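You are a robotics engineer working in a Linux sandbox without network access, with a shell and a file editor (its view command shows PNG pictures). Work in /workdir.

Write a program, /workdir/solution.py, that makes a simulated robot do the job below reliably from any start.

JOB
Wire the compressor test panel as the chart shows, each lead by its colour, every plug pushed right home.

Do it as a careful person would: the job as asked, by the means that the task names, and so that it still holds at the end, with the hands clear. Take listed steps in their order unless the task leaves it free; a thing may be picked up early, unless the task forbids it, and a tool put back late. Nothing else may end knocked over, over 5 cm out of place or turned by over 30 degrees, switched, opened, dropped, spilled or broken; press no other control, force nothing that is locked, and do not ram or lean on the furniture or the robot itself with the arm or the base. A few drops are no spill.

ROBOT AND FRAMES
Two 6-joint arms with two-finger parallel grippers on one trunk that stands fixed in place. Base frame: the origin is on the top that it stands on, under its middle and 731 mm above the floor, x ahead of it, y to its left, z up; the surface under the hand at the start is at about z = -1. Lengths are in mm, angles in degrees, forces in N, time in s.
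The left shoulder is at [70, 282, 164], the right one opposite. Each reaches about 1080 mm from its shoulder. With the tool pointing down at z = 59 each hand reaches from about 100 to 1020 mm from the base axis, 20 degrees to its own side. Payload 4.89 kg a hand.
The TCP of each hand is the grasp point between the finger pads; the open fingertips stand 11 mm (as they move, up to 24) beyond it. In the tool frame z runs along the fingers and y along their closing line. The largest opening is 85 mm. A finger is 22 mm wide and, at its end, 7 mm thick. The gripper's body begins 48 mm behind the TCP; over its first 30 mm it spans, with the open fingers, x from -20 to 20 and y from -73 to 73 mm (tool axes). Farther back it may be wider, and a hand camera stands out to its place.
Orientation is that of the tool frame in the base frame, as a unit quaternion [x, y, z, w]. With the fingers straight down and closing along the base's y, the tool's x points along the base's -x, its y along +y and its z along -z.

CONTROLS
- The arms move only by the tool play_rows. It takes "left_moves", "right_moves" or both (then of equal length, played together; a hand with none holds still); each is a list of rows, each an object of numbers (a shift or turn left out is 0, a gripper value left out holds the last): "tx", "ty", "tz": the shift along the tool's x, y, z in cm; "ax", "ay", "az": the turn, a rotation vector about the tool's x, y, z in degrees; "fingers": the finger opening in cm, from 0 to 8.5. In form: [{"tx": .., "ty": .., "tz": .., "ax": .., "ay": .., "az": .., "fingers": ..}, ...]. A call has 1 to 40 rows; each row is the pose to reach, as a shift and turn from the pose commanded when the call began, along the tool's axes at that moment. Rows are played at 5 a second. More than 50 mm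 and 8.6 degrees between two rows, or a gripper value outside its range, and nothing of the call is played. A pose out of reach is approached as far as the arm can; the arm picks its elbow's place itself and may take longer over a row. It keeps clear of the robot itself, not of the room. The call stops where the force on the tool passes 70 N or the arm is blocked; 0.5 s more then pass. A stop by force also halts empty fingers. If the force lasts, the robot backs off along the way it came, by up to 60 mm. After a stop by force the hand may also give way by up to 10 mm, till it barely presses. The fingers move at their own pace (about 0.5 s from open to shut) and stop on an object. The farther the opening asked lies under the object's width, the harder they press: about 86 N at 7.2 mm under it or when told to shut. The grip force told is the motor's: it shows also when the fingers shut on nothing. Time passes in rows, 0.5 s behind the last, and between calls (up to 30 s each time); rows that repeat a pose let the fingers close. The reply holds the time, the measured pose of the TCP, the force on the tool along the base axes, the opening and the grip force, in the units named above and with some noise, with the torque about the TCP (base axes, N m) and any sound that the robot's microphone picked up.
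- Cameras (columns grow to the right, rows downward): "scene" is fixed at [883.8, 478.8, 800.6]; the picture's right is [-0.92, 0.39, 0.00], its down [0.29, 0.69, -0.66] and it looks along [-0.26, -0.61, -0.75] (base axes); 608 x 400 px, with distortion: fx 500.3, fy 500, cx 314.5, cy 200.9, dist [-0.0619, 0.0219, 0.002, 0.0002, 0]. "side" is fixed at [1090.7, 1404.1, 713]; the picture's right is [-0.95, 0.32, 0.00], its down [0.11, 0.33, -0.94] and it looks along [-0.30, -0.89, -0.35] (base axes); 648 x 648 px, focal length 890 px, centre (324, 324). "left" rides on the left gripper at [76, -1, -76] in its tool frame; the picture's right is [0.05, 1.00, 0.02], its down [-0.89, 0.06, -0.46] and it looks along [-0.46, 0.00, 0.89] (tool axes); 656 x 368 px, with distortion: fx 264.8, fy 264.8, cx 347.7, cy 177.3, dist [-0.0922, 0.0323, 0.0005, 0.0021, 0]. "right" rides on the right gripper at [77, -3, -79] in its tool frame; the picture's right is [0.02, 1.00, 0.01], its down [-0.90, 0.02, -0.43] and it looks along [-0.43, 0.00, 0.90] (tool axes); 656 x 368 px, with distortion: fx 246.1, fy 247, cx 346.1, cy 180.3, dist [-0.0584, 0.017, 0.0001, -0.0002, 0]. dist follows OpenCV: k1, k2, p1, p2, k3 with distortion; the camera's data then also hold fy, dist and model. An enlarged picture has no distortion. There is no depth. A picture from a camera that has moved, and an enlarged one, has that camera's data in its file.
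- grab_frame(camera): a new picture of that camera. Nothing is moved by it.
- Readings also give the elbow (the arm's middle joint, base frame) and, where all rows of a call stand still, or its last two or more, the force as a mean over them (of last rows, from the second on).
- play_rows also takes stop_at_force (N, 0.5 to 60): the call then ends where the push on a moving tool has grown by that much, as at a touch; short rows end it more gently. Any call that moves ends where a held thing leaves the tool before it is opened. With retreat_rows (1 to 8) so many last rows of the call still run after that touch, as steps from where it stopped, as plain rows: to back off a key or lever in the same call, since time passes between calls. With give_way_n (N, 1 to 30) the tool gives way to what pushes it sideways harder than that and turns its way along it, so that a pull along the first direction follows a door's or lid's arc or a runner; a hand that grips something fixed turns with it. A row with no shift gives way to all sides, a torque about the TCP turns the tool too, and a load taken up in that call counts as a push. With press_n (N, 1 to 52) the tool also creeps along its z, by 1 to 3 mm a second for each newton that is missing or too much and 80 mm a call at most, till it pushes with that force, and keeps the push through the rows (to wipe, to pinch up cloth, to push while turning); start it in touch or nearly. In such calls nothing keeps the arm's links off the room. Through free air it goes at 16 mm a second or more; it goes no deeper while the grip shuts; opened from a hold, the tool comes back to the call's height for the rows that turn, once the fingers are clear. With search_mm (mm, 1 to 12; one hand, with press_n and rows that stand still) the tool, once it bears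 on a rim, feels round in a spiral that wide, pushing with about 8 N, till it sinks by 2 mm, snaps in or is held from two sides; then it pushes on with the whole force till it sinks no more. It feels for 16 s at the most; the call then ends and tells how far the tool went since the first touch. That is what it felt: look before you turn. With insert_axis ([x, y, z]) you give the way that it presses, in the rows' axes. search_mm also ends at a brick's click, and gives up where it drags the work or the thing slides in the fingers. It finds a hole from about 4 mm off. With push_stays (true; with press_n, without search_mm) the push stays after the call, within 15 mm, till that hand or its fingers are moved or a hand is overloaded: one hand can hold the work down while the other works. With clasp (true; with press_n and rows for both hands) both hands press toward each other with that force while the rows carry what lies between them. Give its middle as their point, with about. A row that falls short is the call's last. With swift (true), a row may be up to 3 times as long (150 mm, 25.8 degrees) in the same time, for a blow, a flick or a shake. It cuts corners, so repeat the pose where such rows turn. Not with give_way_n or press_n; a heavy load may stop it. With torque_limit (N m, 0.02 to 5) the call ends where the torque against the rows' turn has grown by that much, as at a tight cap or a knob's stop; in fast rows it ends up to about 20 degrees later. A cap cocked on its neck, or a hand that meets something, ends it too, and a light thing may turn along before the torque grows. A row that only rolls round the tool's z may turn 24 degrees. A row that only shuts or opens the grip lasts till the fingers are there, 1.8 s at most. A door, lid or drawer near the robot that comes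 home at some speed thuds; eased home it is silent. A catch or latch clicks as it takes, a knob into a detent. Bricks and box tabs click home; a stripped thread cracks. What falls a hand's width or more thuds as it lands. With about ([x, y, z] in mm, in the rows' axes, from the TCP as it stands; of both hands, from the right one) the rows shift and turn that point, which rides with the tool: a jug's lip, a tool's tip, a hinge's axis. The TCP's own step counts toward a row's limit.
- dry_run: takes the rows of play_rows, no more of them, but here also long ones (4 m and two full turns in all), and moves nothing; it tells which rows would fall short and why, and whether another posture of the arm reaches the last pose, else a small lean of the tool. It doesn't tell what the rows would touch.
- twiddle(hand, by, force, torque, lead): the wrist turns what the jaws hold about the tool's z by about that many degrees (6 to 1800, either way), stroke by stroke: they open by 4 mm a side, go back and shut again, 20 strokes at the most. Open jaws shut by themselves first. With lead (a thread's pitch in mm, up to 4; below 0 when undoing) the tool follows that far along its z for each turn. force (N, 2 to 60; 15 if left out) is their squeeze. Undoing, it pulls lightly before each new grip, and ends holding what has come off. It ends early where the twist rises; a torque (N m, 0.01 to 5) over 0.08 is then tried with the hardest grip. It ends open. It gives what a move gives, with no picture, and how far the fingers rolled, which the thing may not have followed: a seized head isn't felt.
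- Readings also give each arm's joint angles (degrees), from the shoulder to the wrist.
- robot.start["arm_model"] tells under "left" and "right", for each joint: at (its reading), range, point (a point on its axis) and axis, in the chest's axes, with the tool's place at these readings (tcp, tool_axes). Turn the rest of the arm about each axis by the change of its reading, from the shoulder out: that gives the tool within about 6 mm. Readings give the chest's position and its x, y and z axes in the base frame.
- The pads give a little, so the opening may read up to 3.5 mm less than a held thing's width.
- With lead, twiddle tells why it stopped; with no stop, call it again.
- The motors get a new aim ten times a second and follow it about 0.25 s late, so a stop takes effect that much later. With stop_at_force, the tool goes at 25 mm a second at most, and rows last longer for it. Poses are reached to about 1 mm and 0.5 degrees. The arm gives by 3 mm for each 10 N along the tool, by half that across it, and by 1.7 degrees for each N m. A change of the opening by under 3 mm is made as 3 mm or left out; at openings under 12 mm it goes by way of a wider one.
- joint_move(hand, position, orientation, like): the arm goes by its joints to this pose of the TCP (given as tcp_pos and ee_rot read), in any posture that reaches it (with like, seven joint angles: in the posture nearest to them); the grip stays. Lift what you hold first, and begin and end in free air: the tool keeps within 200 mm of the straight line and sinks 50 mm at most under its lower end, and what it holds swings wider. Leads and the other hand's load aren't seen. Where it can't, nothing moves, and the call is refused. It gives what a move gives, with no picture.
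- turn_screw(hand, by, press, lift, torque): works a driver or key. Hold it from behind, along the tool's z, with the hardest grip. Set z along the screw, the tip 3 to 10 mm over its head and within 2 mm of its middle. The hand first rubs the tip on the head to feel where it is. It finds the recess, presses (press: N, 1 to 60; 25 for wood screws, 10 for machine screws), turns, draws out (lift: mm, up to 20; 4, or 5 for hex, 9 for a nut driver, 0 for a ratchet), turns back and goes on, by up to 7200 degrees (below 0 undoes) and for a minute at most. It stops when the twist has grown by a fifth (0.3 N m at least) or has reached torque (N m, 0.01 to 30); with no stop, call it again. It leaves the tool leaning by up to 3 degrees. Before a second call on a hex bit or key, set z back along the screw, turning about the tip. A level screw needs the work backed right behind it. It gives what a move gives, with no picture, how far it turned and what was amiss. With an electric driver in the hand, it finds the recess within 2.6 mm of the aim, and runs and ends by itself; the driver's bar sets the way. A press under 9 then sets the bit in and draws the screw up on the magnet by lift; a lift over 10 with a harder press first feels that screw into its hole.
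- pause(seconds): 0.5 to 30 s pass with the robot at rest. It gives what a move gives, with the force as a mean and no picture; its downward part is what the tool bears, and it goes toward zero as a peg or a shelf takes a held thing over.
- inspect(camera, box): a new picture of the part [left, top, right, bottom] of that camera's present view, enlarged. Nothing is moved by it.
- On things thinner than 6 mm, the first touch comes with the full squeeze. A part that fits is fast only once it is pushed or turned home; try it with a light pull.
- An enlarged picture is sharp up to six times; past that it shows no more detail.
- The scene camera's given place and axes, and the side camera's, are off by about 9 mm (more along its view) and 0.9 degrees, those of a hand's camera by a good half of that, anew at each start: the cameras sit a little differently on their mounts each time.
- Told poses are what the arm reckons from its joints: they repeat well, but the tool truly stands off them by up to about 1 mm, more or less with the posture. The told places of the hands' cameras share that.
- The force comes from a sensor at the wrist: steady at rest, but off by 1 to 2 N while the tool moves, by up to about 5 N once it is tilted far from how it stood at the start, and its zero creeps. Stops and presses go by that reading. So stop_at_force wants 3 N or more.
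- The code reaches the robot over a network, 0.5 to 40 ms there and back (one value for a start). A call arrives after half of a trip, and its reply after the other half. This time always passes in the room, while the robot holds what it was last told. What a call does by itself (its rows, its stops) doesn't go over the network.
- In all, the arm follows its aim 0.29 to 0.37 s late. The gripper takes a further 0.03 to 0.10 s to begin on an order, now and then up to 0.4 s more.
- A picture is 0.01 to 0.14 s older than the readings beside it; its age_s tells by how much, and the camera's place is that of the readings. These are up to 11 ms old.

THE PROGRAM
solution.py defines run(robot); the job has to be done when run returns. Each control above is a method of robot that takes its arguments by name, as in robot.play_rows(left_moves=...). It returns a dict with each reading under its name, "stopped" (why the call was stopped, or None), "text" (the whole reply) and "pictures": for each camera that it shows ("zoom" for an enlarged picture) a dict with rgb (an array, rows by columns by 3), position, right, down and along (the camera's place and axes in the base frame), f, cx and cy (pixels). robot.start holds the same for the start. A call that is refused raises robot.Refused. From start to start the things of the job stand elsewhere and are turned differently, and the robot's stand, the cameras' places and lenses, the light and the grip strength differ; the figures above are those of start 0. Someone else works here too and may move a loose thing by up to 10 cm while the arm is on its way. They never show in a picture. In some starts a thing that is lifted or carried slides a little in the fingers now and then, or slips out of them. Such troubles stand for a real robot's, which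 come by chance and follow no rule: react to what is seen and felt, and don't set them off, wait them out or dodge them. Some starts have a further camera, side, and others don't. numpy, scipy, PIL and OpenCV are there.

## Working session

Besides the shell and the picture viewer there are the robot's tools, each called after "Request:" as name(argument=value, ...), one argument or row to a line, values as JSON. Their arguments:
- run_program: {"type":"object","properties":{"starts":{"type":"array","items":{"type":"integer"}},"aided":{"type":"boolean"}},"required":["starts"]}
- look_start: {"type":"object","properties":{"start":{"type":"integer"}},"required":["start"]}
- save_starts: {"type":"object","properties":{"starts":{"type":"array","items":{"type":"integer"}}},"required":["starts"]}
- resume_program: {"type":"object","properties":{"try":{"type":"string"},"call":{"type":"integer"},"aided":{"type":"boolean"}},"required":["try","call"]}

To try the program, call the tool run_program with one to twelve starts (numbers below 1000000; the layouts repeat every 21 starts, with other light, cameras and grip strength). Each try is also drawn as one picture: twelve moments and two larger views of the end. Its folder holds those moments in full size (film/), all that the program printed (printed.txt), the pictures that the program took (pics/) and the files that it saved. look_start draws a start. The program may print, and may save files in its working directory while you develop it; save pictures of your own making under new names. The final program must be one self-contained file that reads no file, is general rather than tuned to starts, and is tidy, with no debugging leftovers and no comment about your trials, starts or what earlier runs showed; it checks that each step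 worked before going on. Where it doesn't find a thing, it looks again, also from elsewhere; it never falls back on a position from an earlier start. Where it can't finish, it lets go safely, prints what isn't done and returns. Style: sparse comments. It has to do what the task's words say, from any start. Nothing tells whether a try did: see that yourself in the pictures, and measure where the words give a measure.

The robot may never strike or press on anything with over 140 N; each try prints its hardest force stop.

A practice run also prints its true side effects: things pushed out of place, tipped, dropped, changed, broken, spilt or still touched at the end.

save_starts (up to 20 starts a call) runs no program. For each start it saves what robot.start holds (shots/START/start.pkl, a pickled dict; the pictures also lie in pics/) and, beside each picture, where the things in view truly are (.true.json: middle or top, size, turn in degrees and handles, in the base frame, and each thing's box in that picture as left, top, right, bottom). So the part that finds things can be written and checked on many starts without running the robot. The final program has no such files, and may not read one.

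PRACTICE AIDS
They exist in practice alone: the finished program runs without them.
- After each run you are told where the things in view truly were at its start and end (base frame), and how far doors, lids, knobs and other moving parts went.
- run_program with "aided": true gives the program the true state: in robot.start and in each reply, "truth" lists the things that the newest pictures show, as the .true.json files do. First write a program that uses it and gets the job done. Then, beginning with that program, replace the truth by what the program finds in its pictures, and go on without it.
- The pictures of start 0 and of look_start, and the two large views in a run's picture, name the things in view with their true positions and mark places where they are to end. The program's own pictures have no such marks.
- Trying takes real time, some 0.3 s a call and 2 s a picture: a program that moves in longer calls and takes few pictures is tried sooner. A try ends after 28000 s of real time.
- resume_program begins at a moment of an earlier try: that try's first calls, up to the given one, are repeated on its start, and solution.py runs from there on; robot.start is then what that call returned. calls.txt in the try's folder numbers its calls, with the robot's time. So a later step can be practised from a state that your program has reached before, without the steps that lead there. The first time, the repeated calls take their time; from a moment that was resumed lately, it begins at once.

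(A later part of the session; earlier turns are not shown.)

```bash
cd /workdir && sed -n 521,1040p solution.py
```

```text
    def opening(self, hand):
        return self.state[hand + "_gripper_width"]

    def place_work(self, panel):
        """Note where the panel stands at first, and with it the board under it."""
        self.panel = panel
        self.board = Frame(panel.at([BOARD_MIDDLE, 0, PANEL_FOOT * panel.scale]), panel.yaw)

    def off_board(self, points):
        """How far outside the board's rim the points are, seen from above."""
        return (np.abs(self.board.local(points)[..., :2]) - BOARD_HALF).max(-1)

    def ground(self, points, margin=0):
        """Height of the board, or of the table beside it, under the points."""
        return self.board.origin[2] - BOARD_THICKNESS * (self.off_board(points) > margin)

    def margins(self, hand, poses):
        """Clearance of the arm from the things round it, and a mark far below 0 where it is out of reach."""
        balls, radii, reachable, roll = self.arms[hand].posture(np.atleast_2d(poses))
        gap = np.minimum(chart_distance(balls, self.chart), mast_distance(balls)) - radii
        height = balls[..., 2] - self.panel.drawn(UP * PANEL_FOOT)[2]
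        near = 4 * (np.min([panel_distance(balls, self.panel), bin_distance(balls, self.board), height], 0) - radii)
        near[:, -len(FINGER_BALLS):] = np.inf
        return np.minimum(gap, near).min(1), np.where(reachable & (np.abs(roll) < 170), 500.0, -500.0)

    def room(self, hand, poses):
        return np.minimum(*self.margins(hand, poses))

    def apart(self, hand, poses, other_poses):
        """Clearance between the arms, pose by pose."""
        a, ra = self.arms[hand].posture(np.atleast_2d(poses))[:2]
        b, rb = self.arms[OTHER[hand]].posture(np.atleast_2d(other_poses))[:2]
        squared = (np.sum(a * a, 2)[:, :, None] + np.sum(b * b, 2)[:, None]
                   - 2 * a @ b.transpose(0, 2, 1))
        return (np.sqrt(np.maximum(squared, 0)) - ra[:, None] - rb).min((1, 2))

    def choose(self, hand, poses, costs, others=(), least=6.0, least_apart=12.0, bound=np.inf, rise=0):
        """Index and cost of the cheapest pose with room, also to rise; the index is None if none is under bound."""
        poses, best = np.array(poses), (None, bound)
        for batch in np.array_split(np.argsort(costs), len(poses) // 150 + 1):
            if costs[batch[0]] >= best[1]:
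                break
            room = np.min([self.room(hand, raised(poses[batch], height)) for height in {0, rise}], 0)
            totals = costs[batch] + crowding(room, least)
            for other in others:
                batch, totals = batch[totals < best[1]], totals[totals < best[1]]
                if len(batch):
                    totals += crowding(self.apart(hand, poses[batch], other), least_apart)
            if np.any(totals < best[1]):
                best = (batch[totals.argmin()], totals.min())
        return best

    def play(self, rows, fingers=None, **options):
        """Play one pose a row for each hand; returns why it stopped, or None."""
        count = max(len(poses) for poses in rows.values())
        rows = {hand: padded(poses, count) for hand, poses in rows.items()}
        swing = max(norm(poses[:, 3:] - self.aim[hand][3:]).max() for hand, poses in rows.items())
        chunk = 40 if swing < 150 else 20
        for first in range(0, count, chunk):
            moves = {}
            for hand, poses in rows.items():
                part, axes = poses[first:first + chunk], tool_axes(self.aim[hand])
                values = np.c_[(part[:, :3] - self.aim[hand][:3]) @ axes / 10,
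                               rotvec(axes.T @ tool_axes(part))]
                if hand in (fingers or {}):
                    values = np.c_[values, np.broadcast_to(fingers[hand], count)[first:first + chunk] / 10]
                moves[hand + "_moves"] = [dict(zip(("tx", "ty", "tz", "ax", "ay", "az", "fingers"), row))
                                          for row in values.round(4).tolist()]
            self.state = self.robot.play_rows(**moves, **options)
            self.sounds += [line for line in self.state["text"].splitlines() if line.startswith("heard")]
            self.cramped |= any(words in self.state["text"] for words in ("the other arm", "leant on"))
            stopped = self.state["stopped"]
            for hand, poses in rows.items():
                self.track(hand, poses[first:first + chunk][-1], stopped)
            if stopped:
                return stopped
        return None

    def track(self, hand, asked, cut_short):
        measured = self.measured(hand)
        off = measured - asked
        strayed = norm(self.force(hand)) < 3.5 and (norm(off[:3]) > 1.5 or norm(off[3:]) > 0.9)
        self.aim[hand] = measured if cut_short or strayed else asked

    def settle(self, hand):
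        """Count further moves from where the hand has come to rest in free air."""
        self.aim[hand] = self.measured(hand)

    def move(self, hand, *waypoints, fingers=None, stride=45.0, rest=0, **options):
        """Move one hand straight through the waypoints."""
        poses = stepped(self.aim[hand], self.unwound(hand, waypoints), stride)
        return self.play({hand: padded(poses, len(poses) + rest)},
                         None if fingers is None else {hand: fingers}, **options)

    def slide(self, ways, stride):
        """Move both hands straight through their waypoints, in step."""
        start = np.array([self.aim[hand] for hand in HANDS])
        goals = np.stack([self.unwound(hand, ways[hand]) for hand in HANDS], 1)
        return self.play(dict(zip(HANDS, stepped(start, goals, stride).swapaxes(0, 1))))

    def clearances(self, pairs):
        left, right = pairs[:, 0], pairs[:, 1]
        return np.min([*self.margins("left", left), *self.margins("right", right), self.apart("left", left, right)], 1)

    def find_way(self, start, goal, freedom):
        """Pairs of poses that lead both arms from start to goal, searched from both ends."""
        needed = np.minimum([15, 0, 15, 0, 20], self.clearances(np.array([start, goal])) - 3)

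        def free(a, b):
            return np.all(self.clearances(stepped(a, [b], 30)) >= needed)

        if free(start, goal):
            return [goal]
        trees, random = ([[start]], [[goal]]), np.random.default_rng(0)
        aside = np.array([(380, SIDE[hand] * 560, self.panel.origin[2] + 325, 0, 0, 0) for hand in HANDS])
        for attempt in range(2000):
            own, others = trees[attempt % 2], trees[1 - attempt % 2]
            path = own[int(len(own) * random.random() ** 3)]
            step = random.normal(size=(2, 6)) * [60, 60, 50, 25, 12, 12] * freedom * min(0.5 + attempt / 100, 1.3)
            pull = (aside - path[-1]) * freedom ** 2 if attempt > 60 and attempt % 3 == 0 else others[0][0] - path[-1]
            via = path[-1] + step + pull * random.random((2, 6)) ** 2
            via[:, 2] = np.maximum(via[:, 2], np.minimum(start[:, 2], goal[:, 2]) + 20 * freedom[:, 0])
            via = np.where(random.random((2, 1)) < 0.25, path[-1], via)
            if free(path[-1], via):
                own.append(path + [via])
                nearest = min(others, key=lambda other: norm(other[-1] - via).sum())
                for other in (others[0], nearest):
                    if free(via, other[-1]):
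                        return (own[-1] + other[::-1])[::-1 if attempt % 2 else 1][1:]
        raise Failed("no free way for the arms")

    def travel(self, ways, fingers=None, rest=1, carrying=None, steady=False, **options):
        """Move the hands through free air, from waypoint to waypoint together."""
        count = max(len(way) for way in ways.values())
        goals = np.stack([padded(self.unwound(hand, ways.get(hand, [self.aim[hand]])), count)
                          for hand in HANDS], 1)
        freedom = np.array([[0.3 if hand == carrying else 1.0] for hand in HANDS])
        way = [np.array([self.aim[hand] for hand in HANDS])]
        for goal in goals:
            way += self.find_way(way[-1], goal, freedom)
        rows = stepped(way[0], way[1:])
        if steady:
            rows = steadied(way[0], rows)
        return self.play(dict(zip(HANDS, padded(rows, len(rows) + rest).swapaxes(0, 1))), fingers, **options)

    def camera_poses(self, hand, eyes, targets, yaws):
        """Tool poses that put the hand's camera at eyes, with targets seen above the fingers."""
        offset, mount = self.mount[hand]
        level = turn(np.outer(yaws, UP)) @ DOWN
        sight, wanted = level @ mount @ unit(np.array([0, -0.15, 1.0])), unit(targets - eyes)
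        angles = np.degrees(np.arccos(np.clip(np.sum(sight * wanted, 1), -1, 1)))
        axes = turn(unit(np.cross(sight, wanted)) * angles[:, None]) @ level
        return pose_of(eyes - axes @ offset, axes)

    def shoot(self, camera, points=None):
        """A new picture, enlarged to the points if they are given and in view."""
        box = None if points is None else self.box_round(camera, np.array(points))
        reply = self.robot.inspect(camera=camera, box=box) if box else self.robot.grab_frame(camera=camera)
        picture = Picture(reply["pictures"]["zoom" if box else camera], camera, self.fix[camera])
        if camera in HANDS:
            self.mask_fingers(picture)
        return picture

    def box_round(self, camera, points):
        lens = self.first[camera]
        eye, axes = lens.told_eye, lens.told_axes
        if camera in HANDS:
            pose = self.measured(camera)
            offset, mount = self.mount[camera]
            axes = tool_axes(pose) @ mount
            eye = pose[:3] + tool_axes(pose) @ offset + axes @ self.fix[camera][:3]
        pixels = np.clip(lens.lens((points - eye) @ axes), 0, lens.size)
        low, high = pixels.min(0), pixels.max(0)
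        if np.any(high - low < 4):
            return None
        half = lens.size * np.clip(np.max((high - low) / lens.size), 1 / 6, 1) / 2
        middle = np.clip((low + high) / 2, half, lens.size - half)
        return [int(v) for v in (*(middle - half), *(middle + half))]

    def mask_fingers(self, picture):
        pose, inner = self.measured(picture.camera), self.opening(picture.camera) / 2 - 4
        tip = FINGERTIP + 4 - 13 * (self.opening(picture.camera) / 85) ** 3
        for side in (-1, 1):
            for outline in ([(inner, tip), (inner + 24, tip), (inner + 24, -20), (inner, -20)],
                            [(inner - 5, -8), (inner + 30, -8), (85, -50), (0, -50)]):
                corners = np.array([(x, side * y, z) for x in (-17, 17) for y, z in outline])
                pixels = picture.project(pose[:3] + corners @ tool_axes(pose).T)
                cv2.fillConvexPoly(picture.usable, cv2.convexHull(pixels.astype(np.int32)), 0)


# ---------------------------------------------------------------- the plugs

BODY, PIN, GIRTH, CORD = 22.5, 7.8, 10.0, 2.9
OPPONENT = np.array([[0.33, 0.34, 0.33], [1.1, -1.1, 0], [0.35, 0.35, -0.7]], np.float32)
HUES = {"red": (0.93, 0.37, 0.36), "yellow": (0.0, 1.0, 0.22), "blue": (-0.45, -0.9, 0.21)}
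BURNT_OUT = 5.35


class Outline:
    """Mirrored strokes, as points along the plug's axis, across it and away from the eye."""

    def __init__(self, *strokes):
        strokes = [np.multiply(stroke, (1, side, 1)) for stroke in strokes for side in (-1, 1)]
        self.ends = np.concatenate([np.repeat(stroke, 2, 0)[1:-1] for stroke in strokes])
        self.parts = np.repeat(range(len(strokes)), [len(stroke) - 1 for stroke in strokes])

    def seen(self, project, eye, centres, ways, scale):
        """Middles and doubled directions of the pieces in a picture, for each plug."""
        sight = eye - centres
        across = unit(np.cross(ways, sight))
        behind = np.cross(ways, across) * np.sign(np.sum(ways * sight, -1, keepdims=True))
        ends = project(centres[:, None] + self.ends * scale @ np.stack([ways, across, behind], 1))
        x, y = unit(ends[:, 1::2] - ends[:, ::2]).transpose(2, 0, 1)
        return (ends[:, 1::2] + ends[:, ::2]) / 2, np.stack([x * x - y * y, 2 * x * y], -1)


def arc(along, radius, angles):
    return [(along, radius * np.cos(a), radius * np.sin(a)) for a in np.radians(angles)]


def flank(start, end, pieces):
    return np.linspace((*start, 0), (*end, 0), pieces + 1)


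PLUG_ENDS = (arc(18.95, 1.25, (90, 35)) + [(17.1, 2.1, 0)], flank((17.1, 2.1), (12.5, 2.1), 2),
             arc(11.25, 5.1, (62, 45, 22)), arc(-10.9, 4.8, (-20, -36, -48)), flank((-12, 3.2), (-17.8, 2.25), 3))
LYING = Outline(*PLUG_ENDS, flank((10.8, 5.1), (-10.4, 5.1), 8), flank((-18.5, CORD / 2), (-26, CORD / 2), 3))
PLUG_NOSE = (flank((11.25, 5.1), (7.5, 5.1), 2), arc(11.25, 5.1, (-20, -40, -58, -75, -90)),
             arc(11.25, 2.1, (-30, -90)))
HELD, SILHOUETTE = Outline(*PLUG_ENDS, *PLUG_NOSE), Outline(*PLUG_ENDS, PLUG_NOSE[0])
CABLE = Outline(flank((4, CORD / 2), (-4, CORD / 2), 4))


class Plug:
    """Middle of the plug's body, the way its pin points and how well it was seen."""

    def __init__(self, colour, centre, way, score=0.0):
        self.colour, self.centre, self.way, self.score = colour, centre, way, score

    def at(self, along):
        return self.centre + np.multiply.outer(along, self.way)


def sharp_edges(rgb, sigma):
    """Direction of sharp edges as a doubled angle, about 1 long; soft shadows count for little."""
    fine = blur(cv2.transform(np.log(rgb + 30), OPPONENT), sigma)
    band = fine - 0.9 * blur(fine, 2.5 * sigma)
    gx, gy = (cv2.Sobel(band, -1, dx, 1 - dx, scale=sigma / 8) for dx in (1, 0))
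    xx, yy, xy = (cv2.transform(a * b, np.ones((1, 3))) for a, b in ((gx, gx), (gy, gy), (gx, gy)))
    energy = xx + yy
    level = 0.6 * energy + 0.8 * blur(energy, 2.2 * sigma) + 5 * np.median(energy[::4, ::4]) + 2e-5
    return np.dstack([(yy - xx) / level, -2 * xy / level])


class View:
    """A picture made ready for matching plugs near a point."""

    def __init__(self, picture, point, scale):
        self.picture, self.scale, self.eye = picture, scale, picture.pose()[0]
        self.density = picture.focal[0] / norm(self.eye - point)
        self.sharp = sharp_edges(picture.rgb, max(0.8, 0.25 * self.density))
        self.soft = 1.5 * blur(self.sharp, 0.8 * self.density)
        self.busy = np.clip(4 * norm(self.soft) - 0.8, 0, 1)

    def pieces(self, centres, ways, soft=False, outline=LYING):
        pixels, directions = outline.seen(self.picture.project, self.eye, centres, ways, self.scale)
        found = cv2.remap(self.soft if soft else self.sharp, pixels.astype(np.float32), None, cv2.INTER_LINEAR)
        return np.einsum("nki,nki->nk", found, directions)

    def likeness(self, plug, outline=LYING):
        """High only where all parts of the outline show."""
        pieces = self.pieces(plug.centre[None], plug.way[None], False, outline)[0]
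        found = np.bincount(outline.parts, pieces) / np.bincount(outline.parts)
        return np.sqrt(np.clip(found, 0, 0.8))[outline.parts].mean() ** 2 / 0.8

    def shows(self, point):
        return self.picture.sample(point[None, None])[1].all()

    def search(self, middle, half, step=1.2, least=0.25):
        """Likely plugs that lie level within half of the middle."""
        size, rim = 2 * int((half + 36) / step) + 1, int(36 / step)
        rgb, seen = self.picture.sample(grid(middle, OUT * step / 2, ACROSS * step / 2, 2 * size, 2 * size),
                                        blur(self.picture.rgb, 0.2 * step * self.density))
        if seen.mean() < 0.1:
            return []
        edges = cv2.resize(blur(sharp_edges(rgb, 0.8) * seen[..., None], 0.8), (size, size),
                           interpolation=cv2.INTER_AREA)

        def flatten(points):
            rays = points - self.eye
            return ((self.eye - middle) + rays * (middle[2] - self.eye[2]) / rays[..., 2:])[..., :2] / step + rim

        ways = turn(np.outer(np.arange(0, 360, 7.5), UP)) @ OUT
        scores = []
        for pixels, directions in zip(*LYING.seen(flatten, self.eye, middle + 0 * ways, ways, self.scale)):
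            template = np.zeros((2 * rim + 1, 2 * rim + 1, 2), np.float32)
            np.add.at(template, tuple(np.clip(np.rint(pixels), 0, 2 * rim).astype(int).T[::-1]), directions)
            scores.append(cv2.matchTemplate(edges, template, cv2.TM_CCORR) / len(pixels))
        best = np.max(scores, 0)
        peaks = np.argwhere((best > least) & (best == cv2.dilate(best, np.ones((9, 9)))))
        return [Plug(None, middle + (np.array([u, v, 0]) - (size // 2 - rim) * (1 - UP)) * step,
                     ways[np.argmax([s[v, u] for s in scores])], best[v, u]) for v, u in peaks]

    def tint(self, plug):
        """Strip by strip across the body: its hues, brightness, contrast to the ground and spread of hue."""
        across = unit(np.cross(plug.way, self.eye - plug.centre)) * self.scale
        body, ground = (np.log(self.picture.sample(points)[0] + 30) @ OPPONENT.T for points in
                        (grid(plug.centre, 0.45 * across, plug.way * self.scale, 25, 19),
                         grid(plug.centre, 3 * across, 3 * plug.way, 17, 21)))
        strips, ground = np.median(body, 0), np.median(ground, (0, 1))
        body = strips[2:-2:2]
        core, hues = np.median(body, 0), body[:, 1:] @ np.array(list(HUES.values())).T[:2]
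        if core[0] > BURNT_OUT and norm(core[1:]) < 0.13:
            # Glare leaves a yellow plug white but for a thin fringe on both sides.
            fringe = min(strips[:12, 2].max(), strips[13:, 2].max()) - 0.4 * core[2] - 0.6 * ground[2]
            hues[[0, -1], 1] = np.maximum(hues[[0, -1], 1], 3 * fringe)
        spread = norm((body - core)[:, 1:]) * np.exp(body[:, 0])
        return np.c_[hues, body[:, 0] - 0.5 * ground[0] - 2.8, norm((body - ground) * [0.12, 1, 1]), spread]


def name_colour(tint):
    """The colour of a plug with this tint, and the share of its width that has it."""
    hues, (brightness, contrast, spread) = tint[:, :3], tint[:, 3:].T
    # Bright plugs keep their hue only at the rims; dark ones take on the hue of their neighbours.
    strength = np.sort(hues + 0.2 * np.minimum(brightness, 0)[:, None], 0)[-2:].mean(0)
    colour = list(HUES)[strength.argmax()]
    bright = np.clip(0.5 + 6 * brightness, 0, 1)
    if strength.max() > HUES[colour][2]:
        return colour, np.clip(hues[:, strength.argmax()] / HUES[colour][2] * 2.3 - 1, bright, 1).mean()
    if np.median(brightness) > 0:
        return "white", bright.mean()
    return "black", np.clip(contrast / 0.045, 0, 1).mean() * np.interp(spread.mean(), (5, 13), (1, 0.4))


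def judge(plug, views):
    """The plug with its colour and score, from the views that show it."""
    likeness = np.array([view.likeness(plug) for view in views])
    colour, filled = name_colour(np.average([view.tint(plug) for view in views], 0, likeness ** 4 + 1e-9))
    score = (0.75 * likeness.max() + 0.25 * likeness.mean()) * min(0.3 + 0.8 * filled, 1)
    return Plug(colour, plug.centre, plug.way, score)


def agreement(views, centres, ways, soft=False, outline=LYING):
    return sum(np.maximum(view.pieces(centres, ways, soft, outline).mean(1), 0) ** 2 for view in views)


def climb(score, start, spread, rounds, count=160):
    """The values near start with the highest score, by sampling ever closer to the best."""
    random, best = np.random.default_rng(0), np.array(start, float)
    shape = np.diag(spread)
    for _ in range(rounds):
        trials = np.r_[[best], best + random.normal(size=(count, len(shape))) @ shape]
        scores = score(trials)
        order = np.argsort(-scores)
        shape = np.r_[0.35 * shape[-24:], (trials[order[:12]] - trials[order[:4]].mean(0)) / 3.5]
        best = trials[order[0]]
    return best, scores.max()


def lowered(rig, point):
    """Middle of a plug that lies on the ground under the point."""
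    return np.r_[point[:2], rig.ground(point) + GIRTH / 2 * rig.panel.scale]


def lying_at(rig, x, y):
    return lowered(rig, rig.panel.at([x, y, 0]))


def fit_plug(guess, source, views, rig):
    """The plug that source shows at guess, placed by all views; it most likely lies flat."""
    views = [view for view in views if view is source or view.shows(guess.centre)]
    ray = (source.eye - guess.centre) / (source.eye - guess.centre)[2]
    across = np.cross(UP, guess.way)
    rest = (lowered(rig, guess.centre) - guess.centre)[2]

    def plugs(v, facing):
        return (guess.centre + v[:, :3] @ [guess.way, across, ray],
                facing * unit(guess.way + v[:, 3:] @ [across, ray]))

    def score(v, soft=False, facing=1):
        doubt = ((v[:, 2] - rest) / 5) ** 2 + (v[:, 4] / 0.2) ** 2
        return agreement(views, *plugs(v, facing), soft) - 0.1 * doubt / (1 + doubt) - 0.0005 * doubt

    trials = np.array([(0, 0, rest + rise, 0, tilt) for rise in np.arange(-12, 44, 1.5)
                       for tilt in np.arange(-0.6, 0.61, 0.15)])
    rough, _ = climb(lambda v: score(v, True), trials[score(trials, True).argmax()], (1.2, 0.8, 1.5, 0.06, 0.1), 3)
    fits = [(*climb(lambda v: score(v, False, facing), rough, (0.6, 0.3, 0.7, 0.025, 0.06), 4), facing)
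            for facing in (1, -1)]
    values, _, facing = max(fits, key=lambda fit: fit[1])
    centres, ways = plugs(values[None], facing)
    plug = judge(Plug(None, centres[0], ways[0]), views)
    sunk = rig.ground(plug.centre, -4) + GIRTH / 2 * rig.panel.scale - plug.centre[2]
    plug.centre = plug.centre + ray * max(sunk - 1, 0)
    return plug


def overlap(a, b):
    along = np.linspace(-13, 13, 7)
    return norm(a.at(along)[:, None] - b.at(1.5 * along)).min() < 8


def find_plugs(views, rig, known):
    """Loose plugs in front of the panel, best seen first, leaving out the known ones."""
    guesses = [(guess, view) for view in views for x in (50, 190) for y in range(-380, 461, 140)
               for guess in view.search(lying_at(rig, x, y), 80)]
    for guess, view in guesses:
        guess.score *= 0.6 + name_colour(view.tint(guess))[1]
    plugs = []
    for guess, view in sorted(guesses, key=lambda pair: -pair[0].score):
        ray = unit(guess.centre - view.eye)
        hidden = panel_distance(guess.centre - np.outer(np.arange(0, 150, 8), ray), rig.panel).min() == 0
        if not hidden and len(plugs) < 30 and all(norm(np.cross(plug.centre - view.eye, ray)) > 4 + 14 * plug.score
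                                                  for plug in plugs + known):
            plugs.append(fit_plug(guess, view, views, rig))
    kept = []
    for plug in sorted(plugs, key=lambda plug: -plug.score):
        if plug.score > 0.36 and not any(overlap(plug, other) for other in kept + known):
            kept.append(plug)
    return kept


def close_plug(views, rig, plug, known):
    """What close views show of the plug, leaving out the known ones."""
    found = [Plug(plug.colour, plug.centre, plug.way)]
    for view, middle in zip(views, (lowered(rig, plug.centre), plug.centre)):
        guesses = sorted(view.search(middle, 25, 1.0), key=lambda guess: -guess.score)
        found += [fit_plug(guess, view, views, rig) for guess in [plug] + guesses[:3]]
    return max((p for p in found if p.colour == plug.colour and not any(overlap(p, other) for other in known)),
               key=lambda p: (p.score > 0.45, p.score - norm((p.centre - plug.centre)[:2]) / 50))


def guess_cable(rig, plug):
    """Pieces of cable that may lie behind a plug, the straight one first."""
    ways = turn(np.outer((0, 45, -45), UP)) @ unit(plug.way * [1, 1, 0])
    return [Plug(plug.colour, lowered(rig, plug.at(-20) - length * way), way, sure)
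            for way, length, sure in zip(ways, (30, 45, 45), (1, -1, -1))]


def trace_cable(views, plug, scale):
    """Short pieces of the cable behind a plug, each described like a plug; the score is how sure it is."""
    def hues(end, ways):
        points = end - ways[:, None] * np.array([[3], [6], [9]])
        rgb = np.hstack([view.picture.sample(points)[0] for view in views])
        return np.log(rgb + 30) @ OPPONENT.T * [0.4, 1, 1]

    pieces, end, way, sure = [], plug.at(-18 * scale), plug.way, 1.0
    bends = np.array(list(itertools.product(np.arange(-0.8, 0.81, 0.05), np.arange(-0.3, 0.31, 0.1))))
    own = np.median(hues(plug.at(-14 * scale), way[None]), (0, 1))
    for _ in range(6):
        ways = unit(way + bends @ [np.cross(UP, way), UP])
        scores = (agreement(views, end - 4.5 * ways, ways, False, CABLE)
                  - 4 * np.clip(norm(hues(end, ways) - own) - 0.1, 0, 0.25).mean(1))
        best = np.argmax(scores - bends ** 2 @ [0.6, 2])
        way, sure = ways[best], sure * np.interp(scores[best], (-0.3, 0.3), (0.5, 1))
        pieces.append(Plug(plug.colour, end - 4.5 * way, unit(way * [1, 1, 0]), sure))
        end = end - 9 * way
    return pieces


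def occupied(views, points):
    """Near 1 where every view that shows a point has an edge there."""
    samples = [view.picture.sample(points, view.busy) for view in views]
    least = np.min([np.where(seen, busy, np.inf) for busy, seen in samples], 0)
    return np.where(np.isfinite(least), least, 0)


def seated_plug(views, panel, socket):
    """What the views show of a plug in this socket, and the gap between its body and the face."""
    def plugs(v):
        ways = unit(np.c_[-np.ones(len(v)), v[:, 3:]])
        noses = v[:, :3] + ACROSS * SOCKET_Y[socket] * panel.scale
        return panel.at(noses - ways * BODY * panel.scale / 2), ways @ panel.axes.T

    def score(v):
        return agreement(views, *plugs(v)) - 0.01 * np.sum((v / (6, 0.7, 0.4, 0.06, 0.06)) ** 2, 1)

    trials = np.array([(gap, y, 0, 0, 0) for gap in np.arange(-1, 10, 0.4) for y in (-0.7, 0, 0.7)])
    views = [view for view in views if view.shows(plugs(trials)[0][0])] or views
    values, _ = climb(score, trials[score(trials).argmax()], (0.7, 0.4, 0.3, 0.03, 0.03), 4)
    centres, ways = plugs(values[None])
    return judge(Plug(None, centres[0], ways[0]), views), values[0]


def held_plug(view, pose, held):
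    """The plug between the fingers, in the tool's frame, as the hand's own camera sees it."""
    axes = tool_axes(pose)
    sight = unit((view.eye - pose[:3]) @ axes - held.centre)
    normal = np.cross(held.way, ACROSS)

    def plugs(v):
        return (held.centre + v[:, :3] @ [np.cross(ACROSS, sight), ACROSS, sight],
                unit(held.way + v[:, 3:] @ [ACROSS, normal]))

    def score(v, soft=False):
        centres, ways = plugs(v)
        doubt = np.sum((v / (8, 1.5, 4, 0.06, 0.5)) ** 2, 1)
        return agreement([view], pose[:3] + centres @ axes.T, ways @ axes.T, soft, HELD) - 0.02 * doubt

    trials = np.array([(x, y, 0, 0, tilt) for x in np.arange(-12, 12.1, 0.75) for y in np.arange(-1.8, 1.9, 0.6)
                       for tilt in np.arange(-0.6, 0.61, 0.1)])
    rough = score(trials, True)
    starts = {rough.argmax(), np.argmax(rough - trials[:, 4] ** 2 - (trials[:, 0] / 15) ** 2)}
    values, _ = max((climb(score, trials[k], (0.6, 0.4, 1.5, 0.02, 0.06), 7) for k in starts), key=lambda fit: fit[1])
    centres, ways = plugs(values[None])
    seen = Plug(None, pose[:3] + axes @ centres[0], axes @ ways[0])
    likeness = max(view.likeness(seen, outline) for outline in (HELD, SILHOUETTE))
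    unsure_depth = values[2] * 9 / (9 + values[2] ** 2 + values[0] ** 2)
    centre = centres[0] - unsure_depth * sight
    return Plug(held.colour, centre * [1, 0, 1], unit(ways[0] * [1, 0, 1]), likeness)


# ------------------------------------------------------- getting bearings

PANEL_DOUBT = np.array([30, 30, 15, 10, 0.1])
CHART_DOUBT = np.array([40, 40, 15, 10, 0.008])
SLIDE_DOUBT = np.array([15, 15, 0.05, 4, 0.0003])
MOUNT_DOUBT = np.array([4, 4, 7.5, 0.5, 0.5, 0.5])
OVERHEAD = ((70, 110, 290), (75, 60, -35), 0)
ASIDE = ((70, 260, 190), (-10, 90, 20), -65)
FACING = ((170, 170, 170), (-20, 80, 20), -155)
```

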